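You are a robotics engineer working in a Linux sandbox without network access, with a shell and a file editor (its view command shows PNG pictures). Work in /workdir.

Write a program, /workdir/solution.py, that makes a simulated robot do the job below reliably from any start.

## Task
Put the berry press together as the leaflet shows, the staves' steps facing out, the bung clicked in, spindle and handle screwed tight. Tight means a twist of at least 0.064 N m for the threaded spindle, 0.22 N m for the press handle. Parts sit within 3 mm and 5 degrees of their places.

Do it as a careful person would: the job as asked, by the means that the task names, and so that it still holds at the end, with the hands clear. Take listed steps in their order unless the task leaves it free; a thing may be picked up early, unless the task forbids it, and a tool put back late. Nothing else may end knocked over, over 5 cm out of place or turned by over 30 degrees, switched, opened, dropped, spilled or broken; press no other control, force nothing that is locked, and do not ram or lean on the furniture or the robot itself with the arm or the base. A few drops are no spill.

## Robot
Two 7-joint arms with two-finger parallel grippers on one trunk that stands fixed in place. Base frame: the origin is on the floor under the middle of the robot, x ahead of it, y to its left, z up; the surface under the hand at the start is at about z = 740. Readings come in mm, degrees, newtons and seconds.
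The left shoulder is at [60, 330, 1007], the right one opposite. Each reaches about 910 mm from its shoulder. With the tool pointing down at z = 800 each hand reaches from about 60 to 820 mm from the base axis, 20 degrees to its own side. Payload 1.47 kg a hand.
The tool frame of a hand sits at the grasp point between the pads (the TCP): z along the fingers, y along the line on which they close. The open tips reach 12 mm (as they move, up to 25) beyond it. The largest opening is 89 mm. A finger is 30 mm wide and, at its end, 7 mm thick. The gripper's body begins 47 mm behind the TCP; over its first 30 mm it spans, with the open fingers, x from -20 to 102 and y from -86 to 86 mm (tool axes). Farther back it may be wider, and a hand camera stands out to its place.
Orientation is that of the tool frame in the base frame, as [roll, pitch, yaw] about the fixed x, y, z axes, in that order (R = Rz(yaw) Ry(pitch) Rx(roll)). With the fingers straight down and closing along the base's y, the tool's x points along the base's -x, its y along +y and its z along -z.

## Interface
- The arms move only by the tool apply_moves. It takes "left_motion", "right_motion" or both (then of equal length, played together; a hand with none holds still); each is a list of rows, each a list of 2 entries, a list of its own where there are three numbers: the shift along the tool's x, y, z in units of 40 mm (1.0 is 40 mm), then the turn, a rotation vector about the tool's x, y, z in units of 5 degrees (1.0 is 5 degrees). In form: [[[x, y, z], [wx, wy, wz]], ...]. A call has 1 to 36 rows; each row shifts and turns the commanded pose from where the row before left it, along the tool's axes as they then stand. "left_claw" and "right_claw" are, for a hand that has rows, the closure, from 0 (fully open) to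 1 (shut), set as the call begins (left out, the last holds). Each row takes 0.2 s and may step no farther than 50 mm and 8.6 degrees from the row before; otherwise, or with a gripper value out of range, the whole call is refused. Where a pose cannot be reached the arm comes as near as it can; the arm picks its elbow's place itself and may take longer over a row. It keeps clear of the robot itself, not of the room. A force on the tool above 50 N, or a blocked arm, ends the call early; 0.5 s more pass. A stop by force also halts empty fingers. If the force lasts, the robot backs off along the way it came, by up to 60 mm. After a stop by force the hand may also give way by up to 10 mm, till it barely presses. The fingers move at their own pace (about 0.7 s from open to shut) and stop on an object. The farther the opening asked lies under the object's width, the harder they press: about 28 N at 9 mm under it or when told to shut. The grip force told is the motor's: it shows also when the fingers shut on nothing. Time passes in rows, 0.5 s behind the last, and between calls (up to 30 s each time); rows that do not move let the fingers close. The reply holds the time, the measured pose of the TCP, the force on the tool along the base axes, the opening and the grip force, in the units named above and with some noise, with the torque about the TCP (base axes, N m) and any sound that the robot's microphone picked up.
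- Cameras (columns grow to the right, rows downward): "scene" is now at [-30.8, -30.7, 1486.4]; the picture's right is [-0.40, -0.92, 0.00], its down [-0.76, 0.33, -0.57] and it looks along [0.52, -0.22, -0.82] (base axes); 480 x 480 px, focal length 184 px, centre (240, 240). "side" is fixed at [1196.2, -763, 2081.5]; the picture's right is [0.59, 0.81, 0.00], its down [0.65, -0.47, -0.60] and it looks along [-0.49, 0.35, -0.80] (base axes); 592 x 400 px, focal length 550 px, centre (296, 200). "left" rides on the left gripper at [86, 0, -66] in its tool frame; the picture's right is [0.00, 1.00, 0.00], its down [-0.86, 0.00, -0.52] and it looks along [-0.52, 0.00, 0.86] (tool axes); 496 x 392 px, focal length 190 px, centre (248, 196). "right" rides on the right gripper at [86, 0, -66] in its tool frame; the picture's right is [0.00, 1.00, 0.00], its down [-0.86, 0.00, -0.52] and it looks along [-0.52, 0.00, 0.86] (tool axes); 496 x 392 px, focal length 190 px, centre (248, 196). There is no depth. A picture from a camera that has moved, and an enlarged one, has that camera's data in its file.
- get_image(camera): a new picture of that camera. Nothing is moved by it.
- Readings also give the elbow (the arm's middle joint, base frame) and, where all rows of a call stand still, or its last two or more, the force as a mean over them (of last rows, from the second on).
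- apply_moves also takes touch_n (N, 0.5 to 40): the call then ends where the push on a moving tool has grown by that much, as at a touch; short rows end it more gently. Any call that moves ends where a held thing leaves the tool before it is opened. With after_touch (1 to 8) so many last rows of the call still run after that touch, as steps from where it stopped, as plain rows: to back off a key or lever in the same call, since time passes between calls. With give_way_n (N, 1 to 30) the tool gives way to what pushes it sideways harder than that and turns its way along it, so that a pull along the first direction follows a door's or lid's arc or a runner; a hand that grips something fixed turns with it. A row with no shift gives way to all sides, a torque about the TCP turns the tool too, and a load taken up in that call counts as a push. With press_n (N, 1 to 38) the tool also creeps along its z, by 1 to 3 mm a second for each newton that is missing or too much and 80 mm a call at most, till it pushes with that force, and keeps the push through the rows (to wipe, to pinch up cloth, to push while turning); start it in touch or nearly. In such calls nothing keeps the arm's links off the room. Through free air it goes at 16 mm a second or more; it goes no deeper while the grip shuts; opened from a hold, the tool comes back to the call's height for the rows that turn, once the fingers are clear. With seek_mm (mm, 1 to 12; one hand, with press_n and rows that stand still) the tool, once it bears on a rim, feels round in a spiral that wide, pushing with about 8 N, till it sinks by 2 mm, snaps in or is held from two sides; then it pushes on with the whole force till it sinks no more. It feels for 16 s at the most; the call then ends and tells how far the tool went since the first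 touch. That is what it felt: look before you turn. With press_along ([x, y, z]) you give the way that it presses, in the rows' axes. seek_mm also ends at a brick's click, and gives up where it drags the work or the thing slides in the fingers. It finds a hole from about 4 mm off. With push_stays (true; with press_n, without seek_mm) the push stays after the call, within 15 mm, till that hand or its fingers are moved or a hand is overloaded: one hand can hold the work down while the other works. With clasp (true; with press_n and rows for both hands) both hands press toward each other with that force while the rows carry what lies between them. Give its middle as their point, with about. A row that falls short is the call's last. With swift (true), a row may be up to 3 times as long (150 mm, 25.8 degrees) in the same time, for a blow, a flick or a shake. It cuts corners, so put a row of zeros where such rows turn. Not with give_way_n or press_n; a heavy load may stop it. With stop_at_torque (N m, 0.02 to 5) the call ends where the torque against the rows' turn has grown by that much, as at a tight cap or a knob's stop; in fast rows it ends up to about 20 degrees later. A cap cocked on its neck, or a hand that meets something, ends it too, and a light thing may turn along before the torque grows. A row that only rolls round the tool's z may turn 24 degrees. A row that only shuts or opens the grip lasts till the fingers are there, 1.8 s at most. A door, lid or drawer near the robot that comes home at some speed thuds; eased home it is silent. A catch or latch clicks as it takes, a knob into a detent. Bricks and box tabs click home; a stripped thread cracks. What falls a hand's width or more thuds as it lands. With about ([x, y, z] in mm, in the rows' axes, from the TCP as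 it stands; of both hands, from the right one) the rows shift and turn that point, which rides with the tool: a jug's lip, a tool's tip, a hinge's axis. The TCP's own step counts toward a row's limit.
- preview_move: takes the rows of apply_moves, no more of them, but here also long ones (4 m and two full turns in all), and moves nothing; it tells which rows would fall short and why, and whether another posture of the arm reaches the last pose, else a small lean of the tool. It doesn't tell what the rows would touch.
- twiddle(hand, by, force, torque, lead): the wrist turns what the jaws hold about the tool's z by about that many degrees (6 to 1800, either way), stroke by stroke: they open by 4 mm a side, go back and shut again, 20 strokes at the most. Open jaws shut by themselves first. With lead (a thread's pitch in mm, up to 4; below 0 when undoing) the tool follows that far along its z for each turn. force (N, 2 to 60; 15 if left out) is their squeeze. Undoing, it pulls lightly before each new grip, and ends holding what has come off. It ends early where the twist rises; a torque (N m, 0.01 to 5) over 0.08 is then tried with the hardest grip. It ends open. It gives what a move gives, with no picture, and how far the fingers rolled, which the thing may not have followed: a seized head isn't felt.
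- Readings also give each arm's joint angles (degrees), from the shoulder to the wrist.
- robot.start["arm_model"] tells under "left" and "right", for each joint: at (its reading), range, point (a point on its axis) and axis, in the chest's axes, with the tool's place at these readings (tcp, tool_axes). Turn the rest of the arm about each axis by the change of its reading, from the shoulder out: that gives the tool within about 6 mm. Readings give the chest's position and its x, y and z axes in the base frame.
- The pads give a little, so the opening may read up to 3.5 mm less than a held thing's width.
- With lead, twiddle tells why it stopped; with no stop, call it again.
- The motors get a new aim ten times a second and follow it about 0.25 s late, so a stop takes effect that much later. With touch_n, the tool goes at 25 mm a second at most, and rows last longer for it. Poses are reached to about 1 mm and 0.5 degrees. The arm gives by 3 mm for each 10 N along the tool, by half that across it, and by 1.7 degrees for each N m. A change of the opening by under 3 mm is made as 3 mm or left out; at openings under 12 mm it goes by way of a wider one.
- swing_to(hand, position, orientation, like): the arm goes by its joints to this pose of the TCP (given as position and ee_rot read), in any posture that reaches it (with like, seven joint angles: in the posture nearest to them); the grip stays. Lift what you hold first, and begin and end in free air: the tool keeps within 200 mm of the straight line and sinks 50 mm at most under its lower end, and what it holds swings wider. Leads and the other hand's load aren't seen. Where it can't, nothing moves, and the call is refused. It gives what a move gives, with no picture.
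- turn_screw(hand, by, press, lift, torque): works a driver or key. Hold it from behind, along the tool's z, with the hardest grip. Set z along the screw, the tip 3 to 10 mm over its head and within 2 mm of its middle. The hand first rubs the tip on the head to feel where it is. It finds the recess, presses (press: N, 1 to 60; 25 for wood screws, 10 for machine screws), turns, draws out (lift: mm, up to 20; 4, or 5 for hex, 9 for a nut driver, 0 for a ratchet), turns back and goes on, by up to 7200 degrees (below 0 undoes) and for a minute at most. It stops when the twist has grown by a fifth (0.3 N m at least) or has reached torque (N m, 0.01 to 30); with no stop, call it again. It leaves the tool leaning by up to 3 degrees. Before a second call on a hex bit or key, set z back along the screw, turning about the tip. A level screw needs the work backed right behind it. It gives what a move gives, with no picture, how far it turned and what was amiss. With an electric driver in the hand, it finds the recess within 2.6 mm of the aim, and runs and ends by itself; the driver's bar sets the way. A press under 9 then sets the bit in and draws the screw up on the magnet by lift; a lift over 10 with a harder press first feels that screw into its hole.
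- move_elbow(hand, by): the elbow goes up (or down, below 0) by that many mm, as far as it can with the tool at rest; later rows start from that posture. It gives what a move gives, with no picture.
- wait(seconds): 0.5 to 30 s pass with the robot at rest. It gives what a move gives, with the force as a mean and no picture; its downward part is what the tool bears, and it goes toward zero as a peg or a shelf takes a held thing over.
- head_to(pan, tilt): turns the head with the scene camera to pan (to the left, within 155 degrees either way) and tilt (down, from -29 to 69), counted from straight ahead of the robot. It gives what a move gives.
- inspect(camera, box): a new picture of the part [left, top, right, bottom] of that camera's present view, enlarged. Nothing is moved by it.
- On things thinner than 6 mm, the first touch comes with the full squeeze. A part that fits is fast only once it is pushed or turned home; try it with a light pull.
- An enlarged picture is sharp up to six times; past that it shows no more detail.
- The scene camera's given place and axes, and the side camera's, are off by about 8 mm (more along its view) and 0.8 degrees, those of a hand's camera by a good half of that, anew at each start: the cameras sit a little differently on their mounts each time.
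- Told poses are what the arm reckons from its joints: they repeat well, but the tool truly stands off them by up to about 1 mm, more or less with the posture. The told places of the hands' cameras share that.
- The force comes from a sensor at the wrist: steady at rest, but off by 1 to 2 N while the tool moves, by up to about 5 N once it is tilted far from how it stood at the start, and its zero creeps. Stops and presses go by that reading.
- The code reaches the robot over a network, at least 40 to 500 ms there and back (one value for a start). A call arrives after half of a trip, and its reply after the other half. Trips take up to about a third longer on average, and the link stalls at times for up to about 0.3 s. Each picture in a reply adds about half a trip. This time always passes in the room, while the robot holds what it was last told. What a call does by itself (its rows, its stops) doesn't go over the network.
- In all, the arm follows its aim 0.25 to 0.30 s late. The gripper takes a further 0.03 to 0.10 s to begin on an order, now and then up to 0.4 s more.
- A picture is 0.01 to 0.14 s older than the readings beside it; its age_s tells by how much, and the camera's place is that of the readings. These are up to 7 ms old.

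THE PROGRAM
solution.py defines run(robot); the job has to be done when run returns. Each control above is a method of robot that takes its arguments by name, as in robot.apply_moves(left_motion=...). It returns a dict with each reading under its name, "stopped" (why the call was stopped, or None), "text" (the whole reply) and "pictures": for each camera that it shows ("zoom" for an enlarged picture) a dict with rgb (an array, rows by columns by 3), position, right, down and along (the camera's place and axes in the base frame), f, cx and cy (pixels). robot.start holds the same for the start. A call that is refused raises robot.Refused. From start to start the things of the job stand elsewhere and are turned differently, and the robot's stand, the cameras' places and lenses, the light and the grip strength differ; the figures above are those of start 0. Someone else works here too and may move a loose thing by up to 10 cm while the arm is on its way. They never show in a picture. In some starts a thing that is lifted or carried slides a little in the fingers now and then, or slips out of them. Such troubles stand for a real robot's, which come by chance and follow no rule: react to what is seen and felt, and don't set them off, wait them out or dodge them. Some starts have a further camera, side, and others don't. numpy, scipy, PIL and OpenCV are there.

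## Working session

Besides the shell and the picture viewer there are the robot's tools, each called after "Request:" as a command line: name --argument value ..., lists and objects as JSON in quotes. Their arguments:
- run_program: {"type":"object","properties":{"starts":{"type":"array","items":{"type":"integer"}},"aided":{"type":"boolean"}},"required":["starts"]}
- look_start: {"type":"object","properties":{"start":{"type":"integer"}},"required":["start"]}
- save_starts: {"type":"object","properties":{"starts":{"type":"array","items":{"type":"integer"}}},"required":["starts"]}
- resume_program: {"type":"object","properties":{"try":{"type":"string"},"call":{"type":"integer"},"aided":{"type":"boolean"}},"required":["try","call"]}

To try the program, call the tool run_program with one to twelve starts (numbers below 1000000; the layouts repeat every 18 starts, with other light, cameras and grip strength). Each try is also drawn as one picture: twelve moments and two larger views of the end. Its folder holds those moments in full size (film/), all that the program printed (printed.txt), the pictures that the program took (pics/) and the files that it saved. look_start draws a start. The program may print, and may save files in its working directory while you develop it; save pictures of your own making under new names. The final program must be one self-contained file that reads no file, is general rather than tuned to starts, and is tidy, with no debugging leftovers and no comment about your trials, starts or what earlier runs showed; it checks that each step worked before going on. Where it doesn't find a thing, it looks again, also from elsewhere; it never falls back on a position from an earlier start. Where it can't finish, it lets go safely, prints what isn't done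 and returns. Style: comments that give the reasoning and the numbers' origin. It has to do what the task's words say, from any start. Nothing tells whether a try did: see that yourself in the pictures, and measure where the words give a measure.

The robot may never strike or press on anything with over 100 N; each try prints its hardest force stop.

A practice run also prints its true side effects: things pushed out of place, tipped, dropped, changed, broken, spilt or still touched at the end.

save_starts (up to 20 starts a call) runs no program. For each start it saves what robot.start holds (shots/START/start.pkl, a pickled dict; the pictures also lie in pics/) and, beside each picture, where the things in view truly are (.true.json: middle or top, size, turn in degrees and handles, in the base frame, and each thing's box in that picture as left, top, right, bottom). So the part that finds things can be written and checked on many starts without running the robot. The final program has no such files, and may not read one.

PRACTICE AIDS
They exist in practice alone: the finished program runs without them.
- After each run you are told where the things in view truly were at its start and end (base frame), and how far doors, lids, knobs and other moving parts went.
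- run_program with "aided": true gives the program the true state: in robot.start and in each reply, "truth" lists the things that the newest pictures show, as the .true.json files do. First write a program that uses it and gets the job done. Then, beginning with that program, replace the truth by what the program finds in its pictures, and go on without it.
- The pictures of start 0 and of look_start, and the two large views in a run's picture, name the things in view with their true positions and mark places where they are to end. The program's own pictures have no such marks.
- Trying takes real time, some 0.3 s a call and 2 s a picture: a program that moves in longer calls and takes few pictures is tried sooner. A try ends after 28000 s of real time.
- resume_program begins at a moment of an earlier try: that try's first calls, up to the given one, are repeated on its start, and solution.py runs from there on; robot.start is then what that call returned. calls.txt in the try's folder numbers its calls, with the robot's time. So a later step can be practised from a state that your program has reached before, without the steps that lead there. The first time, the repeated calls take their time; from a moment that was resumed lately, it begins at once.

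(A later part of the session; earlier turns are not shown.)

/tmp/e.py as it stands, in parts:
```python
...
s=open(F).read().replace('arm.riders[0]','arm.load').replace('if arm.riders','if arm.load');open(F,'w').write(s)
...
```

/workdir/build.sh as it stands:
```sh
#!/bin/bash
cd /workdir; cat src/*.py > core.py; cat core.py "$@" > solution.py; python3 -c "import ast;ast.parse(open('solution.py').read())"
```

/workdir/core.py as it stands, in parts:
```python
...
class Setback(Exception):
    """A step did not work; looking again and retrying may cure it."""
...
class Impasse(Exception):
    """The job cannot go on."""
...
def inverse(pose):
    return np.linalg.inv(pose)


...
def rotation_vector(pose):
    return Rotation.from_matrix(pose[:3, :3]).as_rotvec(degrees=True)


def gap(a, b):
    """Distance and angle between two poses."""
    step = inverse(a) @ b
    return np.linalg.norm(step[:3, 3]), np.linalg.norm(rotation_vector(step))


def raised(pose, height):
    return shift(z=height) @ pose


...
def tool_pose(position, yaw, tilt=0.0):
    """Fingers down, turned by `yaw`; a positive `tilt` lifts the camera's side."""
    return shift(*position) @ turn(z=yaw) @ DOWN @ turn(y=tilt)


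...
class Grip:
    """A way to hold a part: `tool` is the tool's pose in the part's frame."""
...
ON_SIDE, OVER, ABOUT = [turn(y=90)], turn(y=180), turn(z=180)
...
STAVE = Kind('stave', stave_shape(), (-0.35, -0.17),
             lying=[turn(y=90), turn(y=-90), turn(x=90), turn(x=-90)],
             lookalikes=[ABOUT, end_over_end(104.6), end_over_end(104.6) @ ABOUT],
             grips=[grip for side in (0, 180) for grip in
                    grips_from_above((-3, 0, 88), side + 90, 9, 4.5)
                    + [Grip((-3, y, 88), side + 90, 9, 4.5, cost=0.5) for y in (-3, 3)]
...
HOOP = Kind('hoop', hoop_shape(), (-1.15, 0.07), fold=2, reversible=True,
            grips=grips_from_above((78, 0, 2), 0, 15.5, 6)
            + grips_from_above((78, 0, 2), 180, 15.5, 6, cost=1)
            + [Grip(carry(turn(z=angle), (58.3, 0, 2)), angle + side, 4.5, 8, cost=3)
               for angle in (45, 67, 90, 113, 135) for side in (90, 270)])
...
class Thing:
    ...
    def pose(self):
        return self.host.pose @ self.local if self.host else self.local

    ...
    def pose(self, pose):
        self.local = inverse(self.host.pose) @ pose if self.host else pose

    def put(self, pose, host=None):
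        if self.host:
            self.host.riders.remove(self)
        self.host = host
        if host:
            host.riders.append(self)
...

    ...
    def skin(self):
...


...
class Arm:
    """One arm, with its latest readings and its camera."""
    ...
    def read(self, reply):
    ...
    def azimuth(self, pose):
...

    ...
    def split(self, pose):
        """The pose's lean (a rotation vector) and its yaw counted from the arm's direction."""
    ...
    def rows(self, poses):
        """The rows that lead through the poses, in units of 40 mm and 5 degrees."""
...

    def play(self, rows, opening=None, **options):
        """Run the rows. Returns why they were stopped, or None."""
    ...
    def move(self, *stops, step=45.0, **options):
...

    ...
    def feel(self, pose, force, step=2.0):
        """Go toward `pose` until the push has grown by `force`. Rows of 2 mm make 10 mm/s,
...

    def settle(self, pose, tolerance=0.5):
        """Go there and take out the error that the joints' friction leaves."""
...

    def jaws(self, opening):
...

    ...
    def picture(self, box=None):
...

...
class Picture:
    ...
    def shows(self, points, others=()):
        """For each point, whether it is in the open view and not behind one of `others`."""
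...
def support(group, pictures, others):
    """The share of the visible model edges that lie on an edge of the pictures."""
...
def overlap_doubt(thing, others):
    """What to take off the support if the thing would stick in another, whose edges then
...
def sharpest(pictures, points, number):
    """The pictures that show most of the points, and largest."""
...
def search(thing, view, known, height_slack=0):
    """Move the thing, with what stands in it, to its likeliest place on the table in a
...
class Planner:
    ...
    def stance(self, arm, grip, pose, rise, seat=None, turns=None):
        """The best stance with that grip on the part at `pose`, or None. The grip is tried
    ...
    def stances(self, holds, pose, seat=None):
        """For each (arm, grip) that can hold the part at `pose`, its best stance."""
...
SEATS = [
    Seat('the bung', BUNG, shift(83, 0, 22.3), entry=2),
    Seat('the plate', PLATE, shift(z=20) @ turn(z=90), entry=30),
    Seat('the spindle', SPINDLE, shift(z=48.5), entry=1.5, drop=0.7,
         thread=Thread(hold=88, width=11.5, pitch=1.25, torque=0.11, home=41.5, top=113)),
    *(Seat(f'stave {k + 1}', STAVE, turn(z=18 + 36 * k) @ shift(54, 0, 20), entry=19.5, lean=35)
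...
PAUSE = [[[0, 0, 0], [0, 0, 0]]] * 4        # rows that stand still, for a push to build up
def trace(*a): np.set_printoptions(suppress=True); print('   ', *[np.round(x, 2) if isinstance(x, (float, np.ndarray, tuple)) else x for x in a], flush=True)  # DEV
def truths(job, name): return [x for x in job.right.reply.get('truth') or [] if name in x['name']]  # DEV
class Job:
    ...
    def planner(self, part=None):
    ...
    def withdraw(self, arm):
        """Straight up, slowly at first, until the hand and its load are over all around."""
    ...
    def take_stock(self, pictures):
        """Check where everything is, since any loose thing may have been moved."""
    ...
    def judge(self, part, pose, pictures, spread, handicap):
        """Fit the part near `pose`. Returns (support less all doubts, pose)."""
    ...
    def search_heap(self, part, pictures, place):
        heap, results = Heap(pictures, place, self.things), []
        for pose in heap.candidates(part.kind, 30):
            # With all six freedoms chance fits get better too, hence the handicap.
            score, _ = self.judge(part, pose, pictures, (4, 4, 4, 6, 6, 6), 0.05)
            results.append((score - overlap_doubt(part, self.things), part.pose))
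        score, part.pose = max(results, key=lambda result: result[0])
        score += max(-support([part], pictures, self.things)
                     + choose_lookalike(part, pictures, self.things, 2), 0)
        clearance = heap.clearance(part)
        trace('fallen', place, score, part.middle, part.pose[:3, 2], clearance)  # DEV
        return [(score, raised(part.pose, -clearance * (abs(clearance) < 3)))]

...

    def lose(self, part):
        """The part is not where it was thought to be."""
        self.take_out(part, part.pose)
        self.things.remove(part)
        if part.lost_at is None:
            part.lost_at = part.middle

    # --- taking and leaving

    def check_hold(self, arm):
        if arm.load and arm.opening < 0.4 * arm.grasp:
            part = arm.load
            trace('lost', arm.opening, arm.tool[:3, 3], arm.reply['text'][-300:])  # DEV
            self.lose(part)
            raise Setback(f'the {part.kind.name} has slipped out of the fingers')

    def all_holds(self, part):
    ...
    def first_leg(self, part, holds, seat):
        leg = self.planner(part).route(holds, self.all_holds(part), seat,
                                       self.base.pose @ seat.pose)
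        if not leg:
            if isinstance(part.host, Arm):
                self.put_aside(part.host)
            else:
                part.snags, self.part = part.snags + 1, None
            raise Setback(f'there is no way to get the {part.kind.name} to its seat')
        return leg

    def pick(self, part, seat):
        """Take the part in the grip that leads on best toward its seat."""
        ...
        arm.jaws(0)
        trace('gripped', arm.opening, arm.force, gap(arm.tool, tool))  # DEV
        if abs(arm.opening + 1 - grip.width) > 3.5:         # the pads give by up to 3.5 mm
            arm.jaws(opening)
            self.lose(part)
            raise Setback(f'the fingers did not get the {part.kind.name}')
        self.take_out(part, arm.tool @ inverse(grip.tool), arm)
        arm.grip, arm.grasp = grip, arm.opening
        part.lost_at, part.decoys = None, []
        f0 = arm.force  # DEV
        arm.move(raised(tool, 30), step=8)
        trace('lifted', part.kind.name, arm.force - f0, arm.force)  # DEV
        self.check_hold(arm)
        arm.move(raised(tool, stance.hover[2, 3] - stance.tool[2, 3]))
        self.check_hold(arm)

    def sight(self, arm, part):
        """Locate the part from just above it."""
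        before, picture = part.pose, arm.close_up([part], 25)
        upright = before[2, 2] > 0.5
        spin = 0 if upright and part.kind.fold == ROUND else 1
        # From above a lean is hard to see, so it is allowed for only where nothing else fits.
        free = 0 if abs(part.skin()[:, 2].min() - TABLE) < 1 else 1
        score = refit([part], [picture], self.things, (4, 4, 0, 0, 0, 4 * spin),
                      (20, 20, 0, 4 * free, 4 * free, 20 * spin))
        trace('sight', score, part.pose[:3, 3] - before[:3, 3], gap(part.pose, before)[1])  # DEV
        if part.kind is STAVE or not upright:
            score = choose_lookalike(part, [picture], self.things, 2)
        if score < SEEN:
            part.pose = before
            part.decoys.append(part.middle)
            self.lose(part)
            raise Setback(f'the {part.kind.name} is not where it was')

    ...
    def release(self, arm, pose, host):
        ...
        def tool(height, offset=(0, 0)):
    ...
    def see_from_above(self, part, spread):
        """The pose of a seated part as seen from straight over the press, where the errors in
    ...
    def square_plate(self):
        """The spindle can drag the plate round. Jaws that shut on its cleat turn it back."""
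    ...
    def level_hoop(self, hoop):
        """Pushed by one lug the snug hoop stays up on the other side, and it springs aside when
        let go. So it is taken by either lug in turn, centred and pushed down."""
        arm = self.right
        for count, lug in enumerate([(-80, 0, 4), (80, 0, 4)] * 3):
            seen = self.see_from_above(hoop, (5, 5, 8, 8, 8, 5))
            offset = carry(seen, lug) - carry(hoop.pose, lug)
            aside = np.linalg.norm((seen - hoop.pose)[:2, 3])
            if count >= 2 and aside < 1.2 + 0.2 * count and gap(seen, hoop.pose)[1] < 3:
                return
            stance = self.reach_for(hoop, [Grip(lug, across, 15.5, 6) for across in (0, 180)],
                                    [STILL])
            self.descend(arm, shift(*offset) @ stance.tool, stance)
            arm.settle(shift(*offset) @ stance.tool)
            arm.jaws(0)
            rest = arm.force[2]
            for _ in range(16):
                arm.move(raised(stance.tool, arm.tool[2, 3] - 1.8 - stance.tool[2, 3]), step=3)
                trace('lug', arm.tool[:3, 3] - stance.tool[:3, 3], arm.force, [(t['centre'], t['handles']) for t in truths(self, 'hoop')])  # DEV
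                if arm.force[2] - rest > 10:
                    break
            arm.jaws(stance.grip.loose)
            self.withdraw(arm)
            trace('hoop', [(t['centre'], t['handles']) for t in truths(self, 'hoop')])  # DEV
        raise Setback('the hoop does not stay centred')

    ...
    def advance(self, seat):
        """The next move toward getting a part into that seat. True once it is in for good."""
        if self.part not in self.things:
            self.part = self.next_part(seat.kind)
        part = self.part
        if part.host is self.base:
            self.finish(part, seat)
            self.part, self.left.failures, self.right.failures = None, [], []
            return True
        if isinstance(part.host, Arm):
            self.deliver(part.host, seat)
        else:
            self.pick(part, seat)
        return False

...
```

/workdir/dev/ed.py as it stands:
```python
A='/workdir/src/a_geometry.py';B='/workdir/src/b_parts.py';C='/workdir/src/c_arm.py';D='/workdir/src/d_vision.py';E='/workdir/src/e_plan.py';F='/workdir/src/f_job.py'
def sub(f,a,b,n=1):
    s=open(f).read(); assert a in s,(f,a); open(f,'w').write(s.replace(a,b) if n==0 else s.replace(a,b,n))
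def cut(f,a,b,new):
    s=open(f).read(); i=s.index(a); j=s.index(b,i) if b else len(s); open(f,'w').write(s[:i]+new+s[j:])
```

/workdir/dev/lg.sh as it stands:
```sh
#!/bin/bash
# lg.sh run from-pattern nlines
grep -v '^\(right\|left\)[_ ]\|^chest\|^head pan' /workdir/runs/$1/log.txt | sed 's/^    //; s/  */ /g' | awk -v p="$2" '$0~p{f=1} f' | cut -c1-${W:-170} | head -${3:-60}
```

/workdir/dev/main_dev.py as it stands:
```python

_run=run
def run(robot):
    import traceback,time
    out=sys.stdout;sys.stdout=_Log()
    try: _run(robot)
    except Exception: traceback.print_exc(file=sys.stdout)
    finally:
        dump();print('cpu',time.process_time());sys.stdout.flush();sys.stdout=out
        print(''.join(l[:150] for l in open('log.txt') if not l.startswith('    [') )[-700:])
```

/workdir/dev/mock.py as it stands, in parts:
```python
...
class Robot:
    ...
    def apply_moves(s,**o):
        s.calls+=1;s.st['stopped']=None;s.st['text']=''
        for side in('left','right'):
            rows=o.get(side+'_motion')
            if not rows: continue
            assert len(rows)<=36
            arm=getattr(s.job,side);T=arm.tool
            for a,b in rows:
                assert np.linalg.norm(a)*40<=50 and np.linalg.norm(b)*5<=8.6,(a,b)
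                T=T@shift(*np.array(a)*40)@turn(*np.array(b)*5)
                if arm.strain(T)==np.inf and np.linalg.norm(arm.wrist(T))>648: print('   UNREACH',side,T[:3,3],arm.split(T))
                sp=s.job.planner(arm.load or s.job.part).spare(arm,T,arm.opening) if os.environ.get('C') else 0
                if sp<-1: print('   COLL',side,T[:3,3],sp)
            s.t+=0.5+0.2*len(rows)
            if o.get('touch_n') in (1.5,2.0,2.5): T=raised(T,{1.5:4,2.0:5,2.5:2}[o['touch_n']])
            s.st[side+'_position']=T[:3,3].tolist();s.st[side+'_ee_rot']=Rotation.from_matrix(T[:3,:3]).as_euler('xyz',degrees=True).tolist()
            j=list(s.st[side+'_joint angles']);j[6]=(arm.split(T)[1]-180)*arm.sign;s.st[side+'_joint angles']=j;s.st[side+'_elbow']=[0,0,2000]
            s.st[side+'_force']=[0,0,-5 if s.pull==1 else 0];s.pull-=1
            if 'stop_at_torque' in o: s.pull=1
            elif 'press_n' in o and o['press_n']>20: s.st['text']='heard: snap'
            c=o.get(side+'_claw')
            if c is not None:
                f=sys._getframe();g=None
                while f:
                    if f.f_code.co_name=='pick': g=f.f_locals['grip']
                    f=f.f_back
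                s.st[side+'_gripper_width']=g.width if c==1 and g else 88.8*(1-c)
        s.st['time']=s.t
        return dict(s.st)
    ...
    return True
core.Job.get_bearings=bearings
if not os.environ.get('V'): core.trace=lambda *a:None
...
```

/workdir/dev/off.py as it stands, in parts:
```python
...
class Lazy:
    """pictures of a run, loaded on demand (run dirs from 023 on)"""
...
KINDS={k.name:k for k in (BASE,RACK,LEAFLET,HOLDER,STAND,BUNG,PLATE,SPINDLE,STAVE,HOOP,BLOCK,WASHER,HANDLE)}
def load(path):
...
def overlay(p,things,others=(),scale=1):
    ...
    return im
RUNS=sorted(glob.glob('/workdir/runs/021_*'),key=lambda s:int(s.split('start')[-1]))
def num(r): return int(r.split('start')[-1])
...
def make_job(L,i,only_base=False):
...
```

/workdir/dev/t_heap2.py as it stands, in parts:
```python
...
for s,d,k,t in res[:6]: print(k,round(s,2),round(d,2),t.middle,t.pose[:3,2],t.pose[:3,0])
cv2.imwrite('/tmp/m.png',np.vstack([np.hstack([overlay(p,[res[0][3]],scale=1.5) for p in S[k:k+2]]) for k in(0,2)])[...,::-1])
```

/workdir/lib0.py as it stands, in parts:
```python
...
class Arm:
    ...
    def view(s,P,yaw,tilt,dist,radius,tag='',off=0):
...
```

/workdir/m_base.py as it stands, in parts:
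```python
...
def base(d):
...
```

```bash
cd /workdir/dev && ./lg.sh 026_start220 "lookalike bung" 12; cat > t_b.py <<'EOF'
from off import *
import re
run=sys.argv[1]
L=Lazy(run);log=open(run+'/log.txt').read();last=int(re.search(r'\[(\d+)\] find rack',log).group(1))
P=[L[i] for i in range(last-11,last+1)];L[last+1]
job=make_job(L,last+1,True);job.take_stock(P)
EOF
python3 t_b.py ../runs/026_start220 | grep bung
```

```text
[17] lookalike bung [0.55, 0.57]
[17] find bung [0.0, 0.55] [284.24 32.37 748.55] [-0.9 -0.44 0. ] [-0. -0. -1.]
[17] ===== the bung 55.2
[17] pick bung [284.24 32.37 748.55] left grip 5 cost 2.41 10.72 [325.9 150.67 783.52] yaw [ 24.11 -49.43 0. ] 262.9
[19] view 0.82 [ 502.72 -148.2 730.39]
[20] view 0.87 [ 498.75 -152.7 733.39]
[21] view 0.87 [ 503. -144.94 732.91]
[22] view 0.8 [ 506.23 -148.13 731.17]
[23] view 0.83 [ 510.96 -148.78 733.64]
[23] mount 0.82 [ 504.26 -150.27 740. ] [ 3.83 -1.5 -8.92] [ 0.08 -0.38 -0.34]
[23] mount 0.82 [ 504.26 -150.27 740. ] [ 3.85 -1.5 -8.92] [ 0.08 -0.38 -0.34]
[24] sight 0.72 [5.35 0.13 0. ] 3.27
    find bung stand [0.0, 0.65] [354.22 -32.23 745.35] [0. 0. 1.] [ 1.   -0.07  0.  ]
    lookalike bung [0.54, 0.58]
    find bung [0.0, 0.57] [289.2   34.74 748.55] [-0.91 -0.42 -0.  ] [-0. -0.  1.]
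```

```bash
cd /workdir/dev && grep -n "lost\|Setback\|fallen\|find stave\|find bung \[0.3" ../runs/026_start226/log.txt | sed 's/  */ /g' | cut -c1-170 | head -40
```

```text
28:Setback in fitting the bung: the right arm fell short of its aim.
74: [37] lost 0.0 [ 398. -429.3 919.3] 52.9, 1268.0]
80:Setback in fitting the plate: the plate has slipped out of the fingers.
234: [92] lost 0.0 [ 510. -266.5 1024.3] .0, -320.7, 1302.9]
240:Setback in fitting stave 6: the stave has slipped out of the fingers.
243: [109] fallen 0.38 [ 446.78 -226.27 803.51] [ 0.69 0.1 -0.72] -9.74
244: [109] fallen 0.36 [ 529.16 -286.12 799.86] [-0.16 0.71 -0.68] -14.82
245: [109] fallen 0.35 [ 530.06 -286.94 794.69] [-0.18 0.77 -0.61] -14.64
246: [109] find stave [0.23, 0.38, 0.17, 0.12, 0.16, 0.38, 0.36, 0.35] [ 562.32 -140.61 747.4 ] [-0.98 -0.22 0. ] [0. 0. 1.]
247:Setback in fitting stave 6: there is no way to get the stave to its seat.
250: [126] fallen 0.35 [ 529.96 -287.74 800.3 ] [-0.15 0.71 -0.69] -13.01
251: [126] fallen 0.33 [ 507.01 -256.95 793.51] [ 0.79 -0.43 -0.44] -7.17
252: [126] fallen 0.33 [ 443.58 -226.79 802.95] [ 0.68 0.14 -0.72] -11.03
253: [126] find stave [0.45, 0.39, 0.16, 0.14, 0.15, 0.35, 0.33, 0.33] [ 516.55 -109.54 747.4 ] [ 0.17 -0.99 0. ] [ 0. -0. -1.]
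304:Setback in fitting stave 10: there is no way to get the stave to its seat.
307: [167] fallen 0.31 [ 488.48 -225.07 810.23] [ 0.57 0.01 -0.82] -6.53
308: [167] fallen 0.29 [ 530.84 -295.8 802.59] [-0.06 0.7 -0.71] -55.88
309: [167] fallen 0.28 [ 496.6 -233.1 783.34] [ 0.85 -0.52 -0.06] 1.68
310: [167] find stave [0.46, 0.42, -0.16, -0.16, -0.16, 0.31, 0.29, 0.28] [ 516.93 -112.54 747.4 ] [ 0.17 -0.99 0. ] [-0. 0. 1.]
311:Setback in fitting stave 10: there is no way to get the stave to its seat.
314: [184] fallen 0.28 [ 531.53 -296.29 800.96] [-0.07 0.73 -0.68] -56.93
315: [184] fallen 0.28 [ 478.38 -222.53 770.7 ] [-0.98 0.15 -0.11] -16.41
316: [184] fallen 0.27 [ 494.4 -231.9 779.06] [ 0.91 -0.31 -0.26] -15.38
317: [184] find stave [0.26, 0.42, -0.16, -0.16, -0.16, 0.28, 0.28, 0.27] [ 517.88 -109.24 747.4 ] [ 0.2 -0.98 0. ] [ 0. -0. -1.]
318:Setback in fitting stave 10: there is no way to get the stave to its seat.
321: [201] fallen 0.29 [ 531. -296.13 803.98] [-0.06 0.7 -0.71] -54.45
322: [201] fallen 0.29 [ 477.65 -221.8 766.78] [-0.99 0.11 -0.05] -19.68
323: [201] fallen 0.28 [ 494.41 -232. 775.51] [ 0.92 -0.33 -0.19] -14.62
324: [201] find stave [0.46, 0.41, -0.16, -0.16, -0.16, 0.29, 0.29, 0.28] [ 516.04 -105.76 747.4 ] [-0.15 0.99 0. ] [ 0. -0. 1.]
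325:Setback in fitting stave 10: there is no way to get the stave to its seat.
328: [218] fallen 0.32 [ 530.59 -303.76 830.99] [ 0.09 0.29 -0.95] -34.62
329: [218] fallen 0.29 [ 488.59 -223.66 811.59] [ 0.57 0. -0.82] -5.17
330: [218] fallen 0.29 [ 493.11 -231.65 775.19] [ 0.91 -0.38 -0.14] -12.86
331: [218] find stave [0.43, 0.4, -0.16, -0.16, -0.16, 0.32, 0.29, 0.29] [ 516.34 -112. 747.4 ] [-0.17 0.99 0. ] [-0. 0. -1.]
332:Setback in fitting stave 10: there is no way to get the stave to its seat.
336: [235] fallen 0.31 [ 476.25 -221.88 767.83] [-0.96 0.16 -0.22] -19.17
337: [235] fallen 0.29 [ 522.33 -253.85 812.24] [-0.15 0.61 -0.78] -3.53
338: [235] fallen 0.28 [ 530.99 -294.93 803.95] [-0.07 0.72 -0.69] -53.96
339: [235] find stave [0.32, 0.44, -0.16, -0.16, -0.16, 0.31, 0.29, 0.28] [ 518.67 -110.51 747.4 ] [ 0.18 -0.98 0. ] [ 0. -0. -1.]
340:Setback in fitting stave 10: there is no way to get the stave to its seat.
```

```bash
cd /workdir/dev && cat > t_fall.py <<'EOF'
from off import *
# t_fall.py run lostpic kind nclose seat : take_stock after a loss, from saved pictures
run,i,K,nc=sys.argv[1],int(sys.argv[2]),KINDS[sys.argv[3]],int(sys.argv[4])
L=Lazy('/workdir/runs/'+run);job=make_job(L,i+1);wide=[L[k] for k in range(i+1,i+13)];close=[L[k] for k in range(i+13,i+13+nc)]
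part=next(t for t in job.inventory if t.kind is K and t not in job.things)
part.lost_at=np.array([float(x) for x in sys.argv[5:8]]);job.look_around=lambda p:close
t0=time.time();job.take_stock(wide);print('cpu',time.time()-t0)
if part in job.things:
    st=job.planner(part).stances(job.all_holds(part),part.pose);print('stances',[(a.side,K.grips.index(g),round(s.cost,1)) for (a,g),s in st.items()])
    seat=[s for s in SEATS if s.kind is K][-1] if len(sys.argv)<9 else SEATS[int(sys.argv[8])]
    t0=time.time();leg=job.first_leg(part,{h:s.cost for h,s in st.items()},seat);print('leg',K.grips.index(leg.grip),leg.cost,leg.part_pose,time.time()-t0)
    S=sharpest(wide+close,part.skin(),2)
    cv2.imwrite('/tmp/m.png',np.hstack([overlay(p,[part],scale=1.5) for p in S])[...,::-1])
EOF
python3 t_fall.py 026_start226 92 stave 5 510 -266 970 8
```

```text
    lookalike stave [0.35, 0.31, 0.22, 0.34]
    lookalike stave [0.26, 0.23, 0.22, 0.24]
    lookalike stave [0.45, 0.34, 0.34, 0.37]
    fallen [ 510. -266.  970.] 0.38 [ 446.8  -226.19  803.49] [ 0.69  0.1  -0.72] -13.49
    lookalike stave [0.5, 0.44, 0.42, 0.43]
    fallen [ 510. -266.  740.] 0.38 [ 530.44 -289.66  836.84] [ 0.04 -0.14 -0.99] 2.07
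    lookalike stave [0.69, 0.66, 0.62, 0.62]
    fallen [ 318. -266.  740.] 0.57 [ 392.19 -342.97  815.81] [-0.3   0.42 -0.86] -42.2
    lookalike stave [0.43, 0.41, 0.33, 0.32]
    fallen [ 510. -458.  740.] 0.33 [ 529.97 -366.96  817.05] [-0.31 -0.45 -0.84] 5.74
    lookalike stave [0.49, 0.41, 0.4, 0.46]
    fallen [510. -74. 740.] 0.39 [ 503.16 -105.55  761.04] [ 0.18 -0.98 -0.05] -21.22
    lookalike stave [0.83, 0.65, 0.65, 0.72]
    fallen [ 702. -266.  740.] 0.72 [ 664.19 -226.93  786.76] [-0.51  0.09 -0.85] 2.21
    find stave [0.28, 0.19, 0.38, 0.38, 0.57, 0.33, 0.39, 0.72] [ 664.19 -226.93  784.54] [-0.51  0.09 -0.85] [ 0.86 -0.01 -0.51]
cpu 161.2276589870453
stances [('right', 43, np.float64(13.3)), ('right', 63, np.float64(12.1)), ('right', 83, np.float64(11.7))]
leg 83 34.73691732797012 [[  -0.     -0.87   -0.5   366.47]
 [   0.     -0.5     0.87 -534.27]
 [  -1.      0.      0.    747.4 ]
 [   0.      0.      0.      1.  ]] 19.14579486846924
```

```bash
cd /workdir/dev && cat > t_x.py <<'EOF'
from off import *
L=Lazy('/workdir/runs/026_start226');job=make_job(L,93);wide=[L[k] for k in range(93,105)]
part=next(t for t in job.inventory if t.kind is STAVE and t not in job.things)
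reach=96;tile = np.mgrid[-reach:reach:7j, -reach:reach:7j, 40:41].reshape(3, -1).T
place=np.array([318,-266,740.]);S=sharpest(wide,place+tile,4);print([wide.index(p) for p in S])
r=job.search_heap(part,S,place);part.pose=r[0][1]
print([round(support([part],[p],job.things),2) for p in wide],[int(p.shows(part.skin(),job.things).mean()*100) for p in wide])
cv2.imwrite('/tmp/m.png',np.vstack([np.hstack([overlay(p,[part],job.things,scale=1.3) for p in S[k:k+2]]) for k in(0,2)])[...,::-1])
EOF
python3 t_x.py
```

```text
[9, 5, 8, 3]
    lookalike stave [0.69, 0.66, 0.62, 0.62]
    fallen [ 318. -266.  740.] 0.57 [ 392.19 -342.97  815.81] [-0.3   0.42 -0.86] -42.2
[0.0, 0.0, 0.0, 0.2, 0.0, 0.0, 0.0, 0.0, 0.66, 0.68, 0.0, 0.0] [0, 0, 0, 13, 0, 0, 0, 0, 100, 92, 0, 0]
```

View /tmp/m.png

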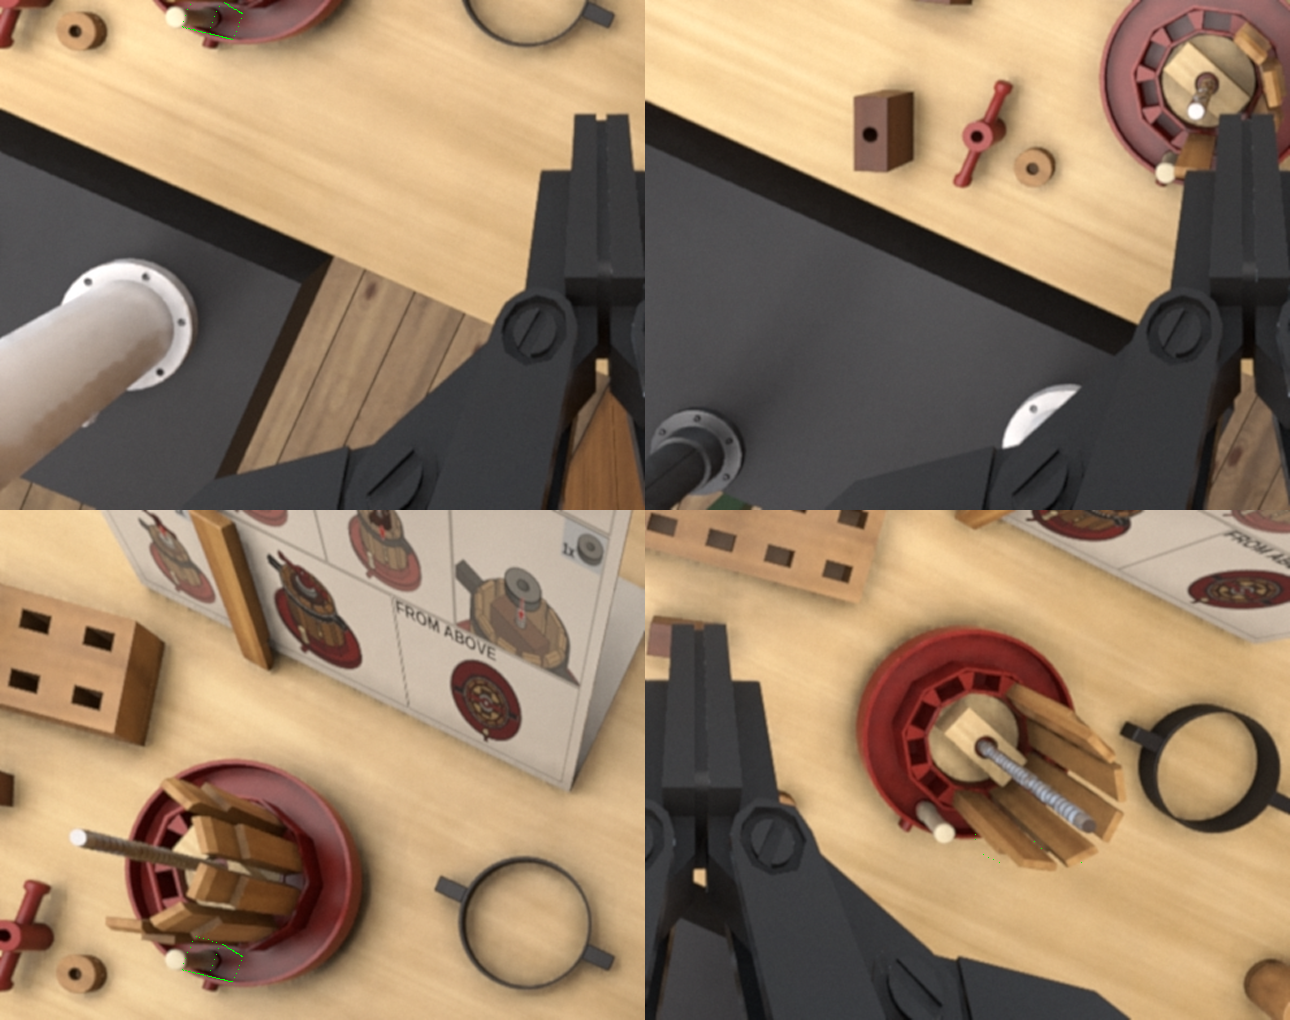

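```bash
cd /workdir/dev && cat > e32.py <<'EOF'
from ed import *
sub(F,'''            # With all six freedoms chance fits get better too, hence the handicap.
            score, _ = self.judge(part, pose, pictures, (4, 4, 4, 6, 6, 6), 0.05)
            results.append((score - overlap_doubt(part, self.things), part.pose))
''','''            # With all six freedoms chance fits get better too, the more so in a single view.
            score, _ = self.judge(part, pose, pictures, (4, 4, 4, 6, 6, 6), 0.05)
            eyes = {picture.told[:3, 3].round().tobytes() for picture in pictures
                    if picture.shows(part.skin(), self.things).mean() > 0.3}
            score -= overlap_doubt(part, self.things) + 0.2 * (len(eyes) < 2)
            results.append((score, part.pose))
''')
sub(F,'''                part.snags, self.part = part.snags + 1, None
''','''                part.snags, self.part = part.snags + 1, None
                if part.lost_at is not None and part.snags > 1:     # then it may be a phantom
                    part.decoys.append(part.middle)
                    self.lose(part)
''')
EOF
python3 e32.py; cd ..; ./build.sh; for f in runs/02[3-8]_*/log.txt; do grep -H -B4 -A7 "\] lost" $f | grep "pick\|deliver\|lost\|Setback\|held\|insert" | sed 's/  */ /g; s/runs.//; s/.log.txt//' | cut -c1-150; done | head -70
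```

```text
023_start109- [113] insert [-0.9 -2.7] 5.64 [ 1.7 4.5 -5. ] [-0.22 1.03]
023_start109- [113] insert [ 0.9 -2.7] 5.74 [-0.9 3.9 -3.4] [-0.12 0.93]
023_start109- [113] insert [ 2.3 -1.6] 5.84 [-3.5 2.5 -1.8] [0.08 0.53]
023_start109-Setback in fitting the handle: the handle would not enter its seat.
023_start109: [113] lost 0.0 [ 457.6 -249.1 1024.8] : [45.0, -328.0, 1303.9]
023_start109-stopped in row 3 (right hand): the held thing left the tool; the commanded pose is now the measured one
023_start109-Setback in fitting the handle: the handle has slipped out of the fingers.
023_start109- [125] pick handle [ 454.02 -248.73 906.93] right grip 0 cost 0.33 0.32 direct yaw [0.63 0.58 0. ] 245.09
023_start109: [126] lost 0.0 [ 454.5 -247.1 956.2] : [54.2, -340.1, 1303.8]
023_start109-stopped in row 4 (right hand): the held thing left the tool; the commanded pose is now the measured one
023_start109-Setback in fitting the handle: the handle has slipped out of the fingers.
023_start109- [138] pick handle [ 453.15 -248.94 906.8 ] right grip 0 cost 0.34 0.32 direct yaw [0.35 0.59 0. ] 247.55
023_start109: [139] lost 0.0 [ 453.6 -248.4 955.2] : [59.8, -367.8, 1302.0]
023_start109-stopped in row 4 (right hand): the held thing left the tool; the commanded pose is now the measured one
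023_start109-Setback in fitting the handle: the handle has slipped out of the fingers.
023_start109- [151] pick handle [ 453.02 -248.54 906.33] right grip 0 cost 0.31 0.32 direct yaw [0.34 1.05 0. ] 241.49
023_start109: [152] lost 0.0 [ 452.9 -248.5 953.8] t_elbow: [51.9, -321.0, 1304.0]
023_start109-stopped in row 4 (right hand): the held thing left the tool; the commanded pose is now the measured one
023_start109-Setback in fitting the handle: the handle has slipped out of the fingers.
023_start109- [164] pick handle [ 452.55 -248.37 905.87] right grip 0 cost 0.32 0.32 direct yaw [0.17 0.74 0. ] 243.86
023_start109: [165] lost 0.0 [ 452.3 -247.6 955. ] : [51.8, -334.0, 1305.1]
023_start109-stopped in row 4 (right hand): the held thing left the tool; the commanded pose is now the measured one
023_start109-Setback in fitting the handle: the handle has slipped out of the fingers.
023_start109- [177] pick handle [ 452.92 -248.81 906.87] right grip 0 cost 0.33 0.32 direct yaw [ 0.18 -0.02 0. ] 246.97
023_start109-Setback in fitting the handle: the handle lies otherwise than it seemed.
023_start109- [178] pick handle [ 453.42 -247.73 907.19] right grip 0 cost 0.21 0.32 direct yaw [ 0.38 -0.53 0. ] 222.96
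023_start109: [179] lost 0.0 [ 454. -248.2 955.3] t_elbow: [54.0, -355.1, 1304.0]
023_start109-stopped in row 4 (right hand): the held thing left the tool; the commanded pose is now the measured one
023_start109-Setback in fitting the handle: the handle has slipped out of the fingers.
023_start110- [38] insert [-0.9 -2.7] 5.62 [ 5. 1.2 -3.8] [-0.21 -0.99]
023_start110- [38] insert [ 0.9 -2.7] 5.72 [ 0.2 -0.1 -0.4] [ 0.09 -0.89]
023_start110- [38] insert [ 2.3 -1.6] 5.62 [-0.6 -0.1 0.2] [ 0.19 -0.89]
023_start110-Setback in fitting the spindle: the spindle would not enter its seat.
023_start110: [38] lost 0.0 [ 557. -249.7 1007.9] 0]
023_start110-stopped in row 3 (right hand): the held thing left the tool; the commanded pose is now the measured one
023_start110-Setback in fitting the spindle: the spindle has slipped out of the fingers.
023_start110- [50] pick spindle [ 555.19 -252.1 843.84] right grip 0 cost 0.03 0.33 direct yaw [-1.52 0.12 0. ] 185.14
023_start110: [51] lost 0.0 [ 558.5 -251.2 986.3] 0]
023_start110-stopped in row 2 (right hand): the held thing left the tool; the commanded pose is now the measured one
023_start110-Setback in fitting the spindle: the spindle has slipped out of the fingers.
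023_start111- [23] deliver [ 350.16 -212.3 783.52] 11.09 [ 17.5 -30.31 0. ] 91.85
023_start111: [23] lost 0.0 [ 338.5 -215.1 919.6] 5.9, -347.1, 1271.0]
023_start111-stopped in row 13 (left hand): the held thing left the tool; the commanded pose is now the measured one
023_start111-Setback in fitting the bung: the bung has slipped out of the fingers.
023_start111- [67] insert [-0.9 -2.7] 5.31 [-0.3 0.6 -0.4] [-0.99 -0.31]
023_start111- [67] insert [ 0.9 -2.7] 5.01 [-0.7 0.6 0.6] [-0.79 -0.01]
023_start111- [67] insert [ 2.3 -1.6] 5.21 [-5. 1.4 1.2] [-0.49 -0.41]
023_start111-Setback in fitting the spindle: the spindle would not enter its seat.
023_start111: [67] lost 0.0 [ 506.8 -250.5 1010.3] t_elbow: [83.2, -261.1, 1296.0]
023_start111-stopped in row 3 (right hand): the held thing left the tool; the commanded pose is now the measured one
023_start111-Setback in fitting the spindle: the spindle has slipped out of the fingers.
023_start111- [79] pick spindle [ 504.64 -250.62 843.92] right grip 0 cost 0.03 0.32 direct yaw [0.37 0.22 0. ] 186.51
023_start111: [80] lost 0.0 [ 507.7 -251.7 991.9] t_elbow: [88.1, -320.9, 1302.9]
023_start111-stopped in row 2 (right hand): the held thing left the tool; the commanded pose is now the measured one
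023_start111-Setback in fitting the spindle: the spindle has slipped out of the fingers.
023_start111- [92] pick spindle [ 504.17 -250.09 843.52] right grip 0 cost 0.04 0.32 direct yaw [-0.09 0.13 0. ] 172.71
023_start111: [93] lost 0.0 [ 507.4 -248.2 991.3] t_elbow: [91.0, -326.1, 1302.9]
023_start111-stopped in row 2 (right hand): the held thing left the tool; the commanded pose is now the measured one
023_start111-Setback in fitting the spindle: the spindle has slipped out of the fingers.
023_start111- [105] pick spindle [ 504.43 -249.08 843.93] right grip 0 cost 0.03 0.32 direct yaw [ 0.54 -0.13 0. ] 173.8
023_start111: [106] lost 0.0 [ 507.6 -251.3 990.8] t_elbow: [89.9, -334.1, 1302.9]
023_start111-stopped in row 2 (right hand): the held thing left the tool; the commanded pose is now the measured one
023_start111-Setback in fitting the spindle: the spindle has slipped out of the fingers.
023_start111- [118] pick spindle [ 503.85 -249.3 844.15] right grip 0 cost 0.03 0.32 direct yaw [0.52 0.34 0. ] 185.42
023_start111: [119] lost 0.0 [ 509.1 -252.5 999.5] : [89.0, -320.0, 1303.1]
023_start111-stopped in row 2 (right hand): the held thing left the tool; the commanded pose is now the measured one
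023_start111-Setback in fitting the spindle: the spindle has slipped out of the fingers.
023_start111-Setback in fitting the spindle: the spindle lies otherwise than it seemed.
023_start111- [132] pick spindle [ 500.66 -247.49 843.68] right grip 0 cost 0.01 0.32 direct yaw [ 0.2 -0.66 0. ] 177.67
023_start111: [133] lost 0.0 [ 502. -246.4 990.4] w: [82.2, -326.1, 1303.8]
```

```bash
cd /workdir; cat > dev/t_drops.py <<'EOF'
import glob,re,sys,numpy as np
for f in sorted(glob.glob('/workdir/runs/0*/log.txt')):
    L=open(f).read().splitlines();pick=None;ev=[]
    for l in L:
        l=re.sub(' +',' ',l)
        if '] pick ' in l: pick=l;ev=[]
        elif re.search(r'\] (deliver|held|press|insert|lifted|rolled|touch)',l): ev.append(l.split()[1])
        elif '] lost' in l and pick:
            p=np.array(re.findall(r'\[([^\]]*)\]',pick)[1].split(),float);q=np.array(re.findall(r'\[([^\]]*)\]',l)[1].split(),float)
            name=pick.split()[2]
            if name in('spindle','handle') and f.split('/')[3][:3]=='023': continue
            print(f.split('/')[3],name,p.round(),q.round(),'dist',np.linalg.norm((p-q)[:2]).round(),ev[:5])
EOF
python3 dev/t_drops.py
```

```text
023_start111 bung [ 351. -225.  749.] [ 338. -215.  920.] dist 15.0 ['deliver']
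023_start113 hoop [ 564. -525.  748.] [ 563. -448.  902.] dist 77.0 []
023_start113 hoop [ 563. -526.  748.] [ 560. -444.  939.] dist 81.0 ['deliver']
023_start114 plate [ 520. -339.  757.] [ 520. -338.  919.] dist 1.0 []
023_start119 bung [374.  -6. 749.] [377. -71. 787.] dist 65.0 ['deliver', 'held']
023_start121 bung [553. -47. 749.] [597.   7. 823.] dist 69.0 ['deliver', 'held']
023_start122 plate [ 373. -407.  757.] [ 455. -198.  820.] dist 224.0 ['deliver', 'held', 'press', 'press', 'insert']
023_start122 stave [507.   5. 798.] [511.   4. 973.] dist 3.0 []
026_start218 washer [ 384. -507.  746.] [ 434. -435.  937.] dist 88.0 ['deliver']
026_start226 plate [ 344. -553.  757.] [ 398. -429.  919.] dist 135.0 ['deliver']
026_start226 stave [579. -63. 798.] [ 510. -266. 1024.] dist 215.0 ['deliver']
```

```bash
cd /workdir/dev && cat > e33.py <<'EOF'
from ed import *
cut(F,'''        part.lost_at, part.decoys = None, []''','''    def sight(''','''        f0 = arm.force  # DEV
        arm.feel(raised(tool, 30), 8.0, step=8)
        trace('lifted', part.kind.name, arm.force - f0, arm.force, arm.reply['stopped'])  # DEV
        self.check_hold(arm)
        if arm.reply['stopped']:    # no loose part resists that much
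            arm.move(tool)
            if gap(part.pose, self.base.pose @ seat.pose)[0] < 15:      # it has caught in its seat
                return self.release(arm, self.base.pose @ raised(seat.pose, -seat.drop), self.base)
            self.release(arm, part.pose, None)
            self.doubt(part)
            raise Setback(f'what the fingers took for the {part.kind.name} is stuck')
        part.lost_at, part.decoys = None, []
        arm.move(raised(tool, stance.hover[2, 3] - stance.tool[2, 3]))
        self.check_hold(arm)

''')
sub(F,'''    # --- taking and leaving
''','''    def doubt(self, part):
        """What passed for the part may be something else: look for it elsewhere."""
        part.decoys.append(part.middle)
        self.lose(part)

    # --- taking and leaving
''')
sub(F,'''            part.decoys.append(part.middle)
            self.lose(part)
            raise Setback(f'the {part.kind.name} is not where it was')''','''            self.doubt(part)
            raise Setback(f'the {part.kind.name} is not where it was')''')
sub(F,'''                if part.lost_at is not None and part.snags > 1:     # then it may be a phantom
                    part.decoys.append(part.middle)
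                    self.lose(part)
''','''                if part.lost_at is not None and part.snags > 1:
                    self.doubt(part)
''')
sub(F,'''        part = self.part
        if part.host is self.base:
''','''        part = self.part
        if part.kind is HOOP and not part.host:
            # Once it has slipped over the staves, lifting it would pull them out.
            for place in seat.pose, seat.pose @ ABOUT:
                distance, angle = gap(part.pose, self.base.pose @ raised(place, 10))
                if distance < 15 and angle < 12:
                    part.put(self.base.pose @ place, self.base)
        if part.host is self.base:
''')
sub(F,"seen = self.see_from_above(hoop, (5, 5, 8, 8, 8, 5))","seen = self.see_from_above(hoop, (5, 5, 8 if count else 20, 8, 8, 5))")
EOF
python3 e33.py
cat > drops.py <<'EOF'

# ---- dev only: let go of the load by chance, to practise the recovery
import random
_play=Arm.play;_pick=Job.pick;_persist=Job.persist
DROP=dict(phase=None,rng=None,count={})
P_DROP=dict(stave=0.13)
def _pick2(self,part,seat):
    if DROP['rng'] is None: DROP['rng']=random.Random(int(abs(self.base.pose[0,3]*1e4)))
    r=DROP['rng'];n=DROP['count'].get(seat.name,0)
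    DROP['phase']=r.choices(['pick','fly','descend','insert'],[2,5,3,0.7])[0] if r.random()<P_DROP.get(part.kind.name,0.4)*(0.25 if n else 1) and n<2 else None
    DROP['seat']=seat.name
    return _pick(self,part,seat)
Job.pick=_pick2
def _play2(self,rows,opening=None,**o):
    f=sys._getframe(1)
    while f and f.f_code.co_name in('move','feel','settle'): f=f.f_back
    if self.load and opening is None and len(rows)>2 and f.f_code.co_name==DROP['phase'] and 'press_n' not in o and (DROP['phase']!='pick' or 'touch_n' not in o or DROP['rng'].random()<0.3):
        k=DROP['rng'].randrange(1,len(rows));ph=DROP['phase'];DROP['phase']=None;DROP['count'][DROP['seat']]=DROP['count'].get(DROP['seat'],0)+1
        if _play(self,rows[:k],**o): return self.reply['stopped']
        trace('INJECT',ph,self.load.kind.name,self.load.middle)
        _play(self,rows[k:k+2] if ph=='fly' else [[[0,0,0],[0,0,0]]],min(self.opening+12,88))
        _play(self,[[[0,0,0],[0,0,0]]]*2)
        t=self.tool;_play(self,self.rows([raised(t,20*i) for i in(1,2,3,4)]));_play(self,[[[0,0,0],[0,0,0]]],0)
        self.reply['stopped']='left the tool';self.load.local=inverse(self.tool)@t@self.load.local
        return self.reply['stopped']
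    return _play(self,rows,opening,**o)
Arm.play=_play2
def _persist2(self,aim,step):
    try: _persist(self,aim,step)
    except Impasse as why:
        if 'stave' not in aim and 'bung' not in aim: raise
        print('SKIPPED',why);self.part=None
Job.persist=_persist2
EOF
cd ..; ./build.sh; cd dev; sed -i "s/^core.Job.get_bearings=bearings/core.Job.get_bearings=bearings\ncore.Job.see_from_above=lambda s,p,sp:p.pose/" mock.py; sed -i "s/if o.get('touch_n') in (1.5,2.0,2.5)/if o.get('touch_n') in (1.5,2.0,2.5)/" mock.py; timeout 500 python3 mock.py 1 2 12 2>&1 | tail -30
```

```text
The press is together.
start 1 calls 457 time 744 cpu 19
The press is together.
start 2 calls 480 time 787 cpu 19
The press is together.
start 12 calls 578 time 979 cpu 24
```

```bash
cd /workdir && grep -n "=====" runs/026_start226/log.txt | head -5; W=150 dev/lg.sh 026_start226 "===== stave 1" 5;  W=150 dev/lg.sh 026_start227 "===== the handle" 30; cat > dev/x_sq.py <<'EOF'
def script(job):
    job.withdraw(job.right)
    trace('truth',[(t['centre'],t.get('yaw'),t.get('turn')) for t in truths(job,'plate')])
    job.square_plate()
    trace('truth',truths(job,'plate'))
    del SEATS[:]
    raise Impasse('end of test')
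EOF
```

```text
24:    [17] ===== the bung 54.4
68:    [35] ===== the plate 282.5
92:    [55] ===== the spindle 363.5
156:    [60] ===== stave 1 773.6
169:    [66] ===== stave 2 816.7
[60] ===== stave 1 773.6
[60] pick stave [ 539.25 -124.96 798.3 ] right grip 29 cost 0.51 1.37 direct yaw [0. 0. 0.] 77.17
[61] sight 0.8 [-1.09 -0.72 0. ] 0.8
[61] lookalike stave [0.8, 0.52]
[61] gripped 9.1 [0.7 0.5 0.4] [1.12 0.15]
[140] ===== the handle 1414.0
[140] pick handle [ 284.24 -225.73 753. ] right grip 0 cost 2.7 0.36 direct yaw [-0. 0. 0.] 237.17
[141] sight 0.85 [1. 0.78 0. ] 0.18
[141] gripped 27.9 [-0.4 -0.2 0.6] [0.83 0.47]
[142] taken 0.78 [-1.41 0.02 -0.02] [ 0.62 0.89 -0.31]
[142] deliver seat 0.36 [-0.89 -0.62 -0. ] 251.5
[143] held 0.75 [ 0. 0.15 -0.19] [-0.89 -0.16 -0.15] [0.75, 0.44, 0.42, 0.71, 0.71]
[144] press 0.8 [ 455.16 -199.89 740. ] 0.18
[144] insert [0. 0.] 1.66 [-0.3 -0.1 0.4] [0.33 0.66]
[144] rolled [ 454.9 -200.1 921.6] [-0.2 3.1 2. ] None
[144] pulled 0.1 [0.6 3.4 0.4] -1.4
[144] pulled 0.1 [ 1.5 3.8 -2. ] -1.4
[144] pulled 0.1 [ 2.5 4. -4.2] -1.4
[144] pulled 0.1 [ 3.5 4.2 -6.3] -1.4
[144] top 0.2 [-0.1 -0.2 0.9]
[144] ready 17.7 [ 455.3 -200.2 938.2] [0.84 0.22]
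[144] twiddle [ 455.2 -199.9 931.7] ['fingers rolled: 720.0', 'strokes: 6']
[144] top -1.5 [-0.3 -0.5 0.9]
[144] ready 9.7 [ 455.1 -199.7 931.3] [0.39 0.2 ]
[144] twiddle [ 455.3 -199.8 924. ] ['fingers rolled: 720.0', 'strokes: 6']
[144] top -0.7 [-0.1 -0.1 1.1]
[144] ready 1.7 [ 455.8 -198.9 922.1] [1.47 0.14]
[144] twiddle [ 455.8 -200. 920.2] ['fingers rolled: 216.0', 'strokes: 4', 'stopped: the twist at the wrist rose to the torque asked for']
[144] top -0.1 [ 0.1 -0.1 1.4]
The press is together.
cpu 108.854947342
```

```bash
cd /workdir && python3 dev/mkresume.py 026_start226 61 3 dev/x_sq.py
```

```text
resume try 026_start226 call 386
```

Request:
resume_program --try "026_start226" --call 386 --aided true

```text
start 226: the program ran to its end; ended at 813 s after 24 calls; force stops 0; side effects: none; picture: runs/029_start226/film.png
truly, at the start (base frame, mm): oak stave middle [499.0, 87.0, 798.0], turned -170.0 degrees; oak stave middle [508.0, 34.0, 798.0], turned -170.0 degrees; oak stave middle [518.0, -19.0, 798.0], turned -170.0 degrees; oak stave middle [528.0, -72.0, 798.0], turned -170.0 degrees; oak stave middle [538.0, -125.0, 798.0], turned -170.0 degrees; oak stave middle [548.0, 96.0, 798.0], turned -170.0 degrees; oak stave middle [558.0, 43.0, 798.0], turned -170.0 degrees; oak stave middle [567.0, -10.0, 798.0], turned -170.0 degrees; oak stave middle [577.0, -63.0, 798.0], turned -170.0 degrees; oak stave middle [587.0, -116.0, 798.0], turned -170.0 degrees; steel hoop middle [522.0, -540.0, 748.0], turned -90.0 degrees; pressing plate middle [344.0, -553.0, 757.0], turned 157.0 degrees; spacer block middle [283.0, -49.0, 757.0], turned 23.0 degrees; spacer block middle [422.0, -30.0, 757.0], turned 108.0 degrees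; iron pressure washer middle [617.0, -692.0, 745.0], turned -78.0 degrees; threaded spindle middle [351.0, -717.0, 801.0], turned -104.0 degrees
truly, at the end (base frame, mm): oak stave middle [499.0, 87.0, 798.0], turned -170.0 degrees; oak stave middle [508.0, 34.0, 798.0], turned -170.0 degrees; oak stave middle [518.0, -19.0, 798.0], turned -170.0 degrees; oak stave middle [528.0, -72.0, 798.0], turned -170.0 degrees; oak stave middle [538.0, -125.0, 798.0], turned -170.0 degrees; oak stave middle [548.0, 96.0, 798.0], turned -170.0 degrees; oak stave middle [558.0, 43.0, 798.0], turned -170.0 degrees; oak stave middle [567.0, -10.0, 798.0], turned -170.0 degrees; oak stave middle [577.0, -63.0, 798.0], turned -170.0 degrees; oak stave middle [587.0, -116.0, 798.0], turned -170.0 degrees; steel hoop middle [522.0, -540.0, 748.0], turned -90.0 degrees; pressing plate middle [455.0, -299.0, 777.0], turned -90.0 degrees; spacer block middle [283.0, -49.0, 757.0], turned 23.0 degrees; spacer block middle [422.0, -30.0, 757.0], turned 108.0 degrees; iron pressure washer middle [617.0, -692.0, 745.0], turned -78.0 degrees; threaded spindle middle [455.0, -300.0, 838.0], turned -27.0 degrees
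Giving up: end of test. Not done: stave 1, stave 2, stave 3, stave 4, stave 5, stave 6, stave 7, stave 8, stave 9, stave 10, the hoop, the lower blockcpu 1.340124815
```

```bash
cd /workdir && W=220 dev/lg.sh 029_start226 "truth" 14; cat > dev/x_torque.py <<'EOF'
SEATS[0].thread=SEATS[0].thread._replace(torque=0.26)
_screw=Job.screw
def _screw2(job,part,seat):
    _screw(job,part,seat);arm=job.right
    T=lambda:[(t['name'][:6],t['centre'][2],t.get('turn',t.get('yaw'))) for t in job.right.reply['truth'] if 'block' in t['name'] or 'washer' in t['name']]
    arm.picture();job.right.read(job.robot.wait(seconds=0.5));trace('truth',T())
    # grip again and turn slowly onward, reading the twist
    tips=Grip((0,0,seat.thread.hold),0,seat.thread.width,5)
    tool=tool_pose((part.pose@tips.tool)[:3,3],arm.split(arm.tool)[1]+arm.azimuth(arm.tool))
    arm.jaws(tips.loose);arm.move(tool,step=5);arm.settle(tool);arm.jaws(0);arm.play(PAUSE)
    trace('zero',np.array(arm.reply['right_torque'])*100,arm.force);t0=arm.tool
    for k in range(14):
        arm.play([[[0,0,0],[0,0,0.1 if k<8 else 0.3]]]+PAUSE[:2])
        trace('twist',rotation_vector(inverse(t0)@arm.tool)[2],arm.reply['right_torque'][2]*100,arm.force)
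    arm.jaws(tips.loose);job.withdraw(arm);arm.picture();trace('truth',T())
Job.screw=_screw2
EOF
python3 dev/mkresume.py 026_start227 141 17 dev/x_torque.py
```

```text
[-1] truth [([456.0, -299.0, 777.0], -107.0, None)]
[0] press 0.83 [ 455.59 -299.89 740. ] -0.13
[1] above plate 0.85 [0.55 0.9 0. ] [ -0. -0. -16.8]
[2] press 0.82 [ 455.76 -300.12 740. ] -0.13
[3] above plate 0.87 [0.45 1.01 0. ] [-0. -0. 0.]
[3] truth [{'name': 'pressing plate', 'centre': [455.0, -299.0, 777.0], 'size': [81.0, 81.0, 34.0], 'yaw': -90.0, 'tilt': 0, 'foot_top_z': [760.0, 794.0], 'handles': [[455.0, -321.0, 786.0]]}]
Giving up: end of test. Not done: stave 1, stave 2, stave 3, stave 4, stave 5, stave 6, stave 7, stave 8, stave 9, stave 10, the hoop, the lower block, the upper block, the washer, the handle.
[3] swung [-115.1, 77.8, 138.8, 120.1, -49.5, 122.0, -27.4] None
cpu 1.340124815
resume try 026_start227 call 931
```

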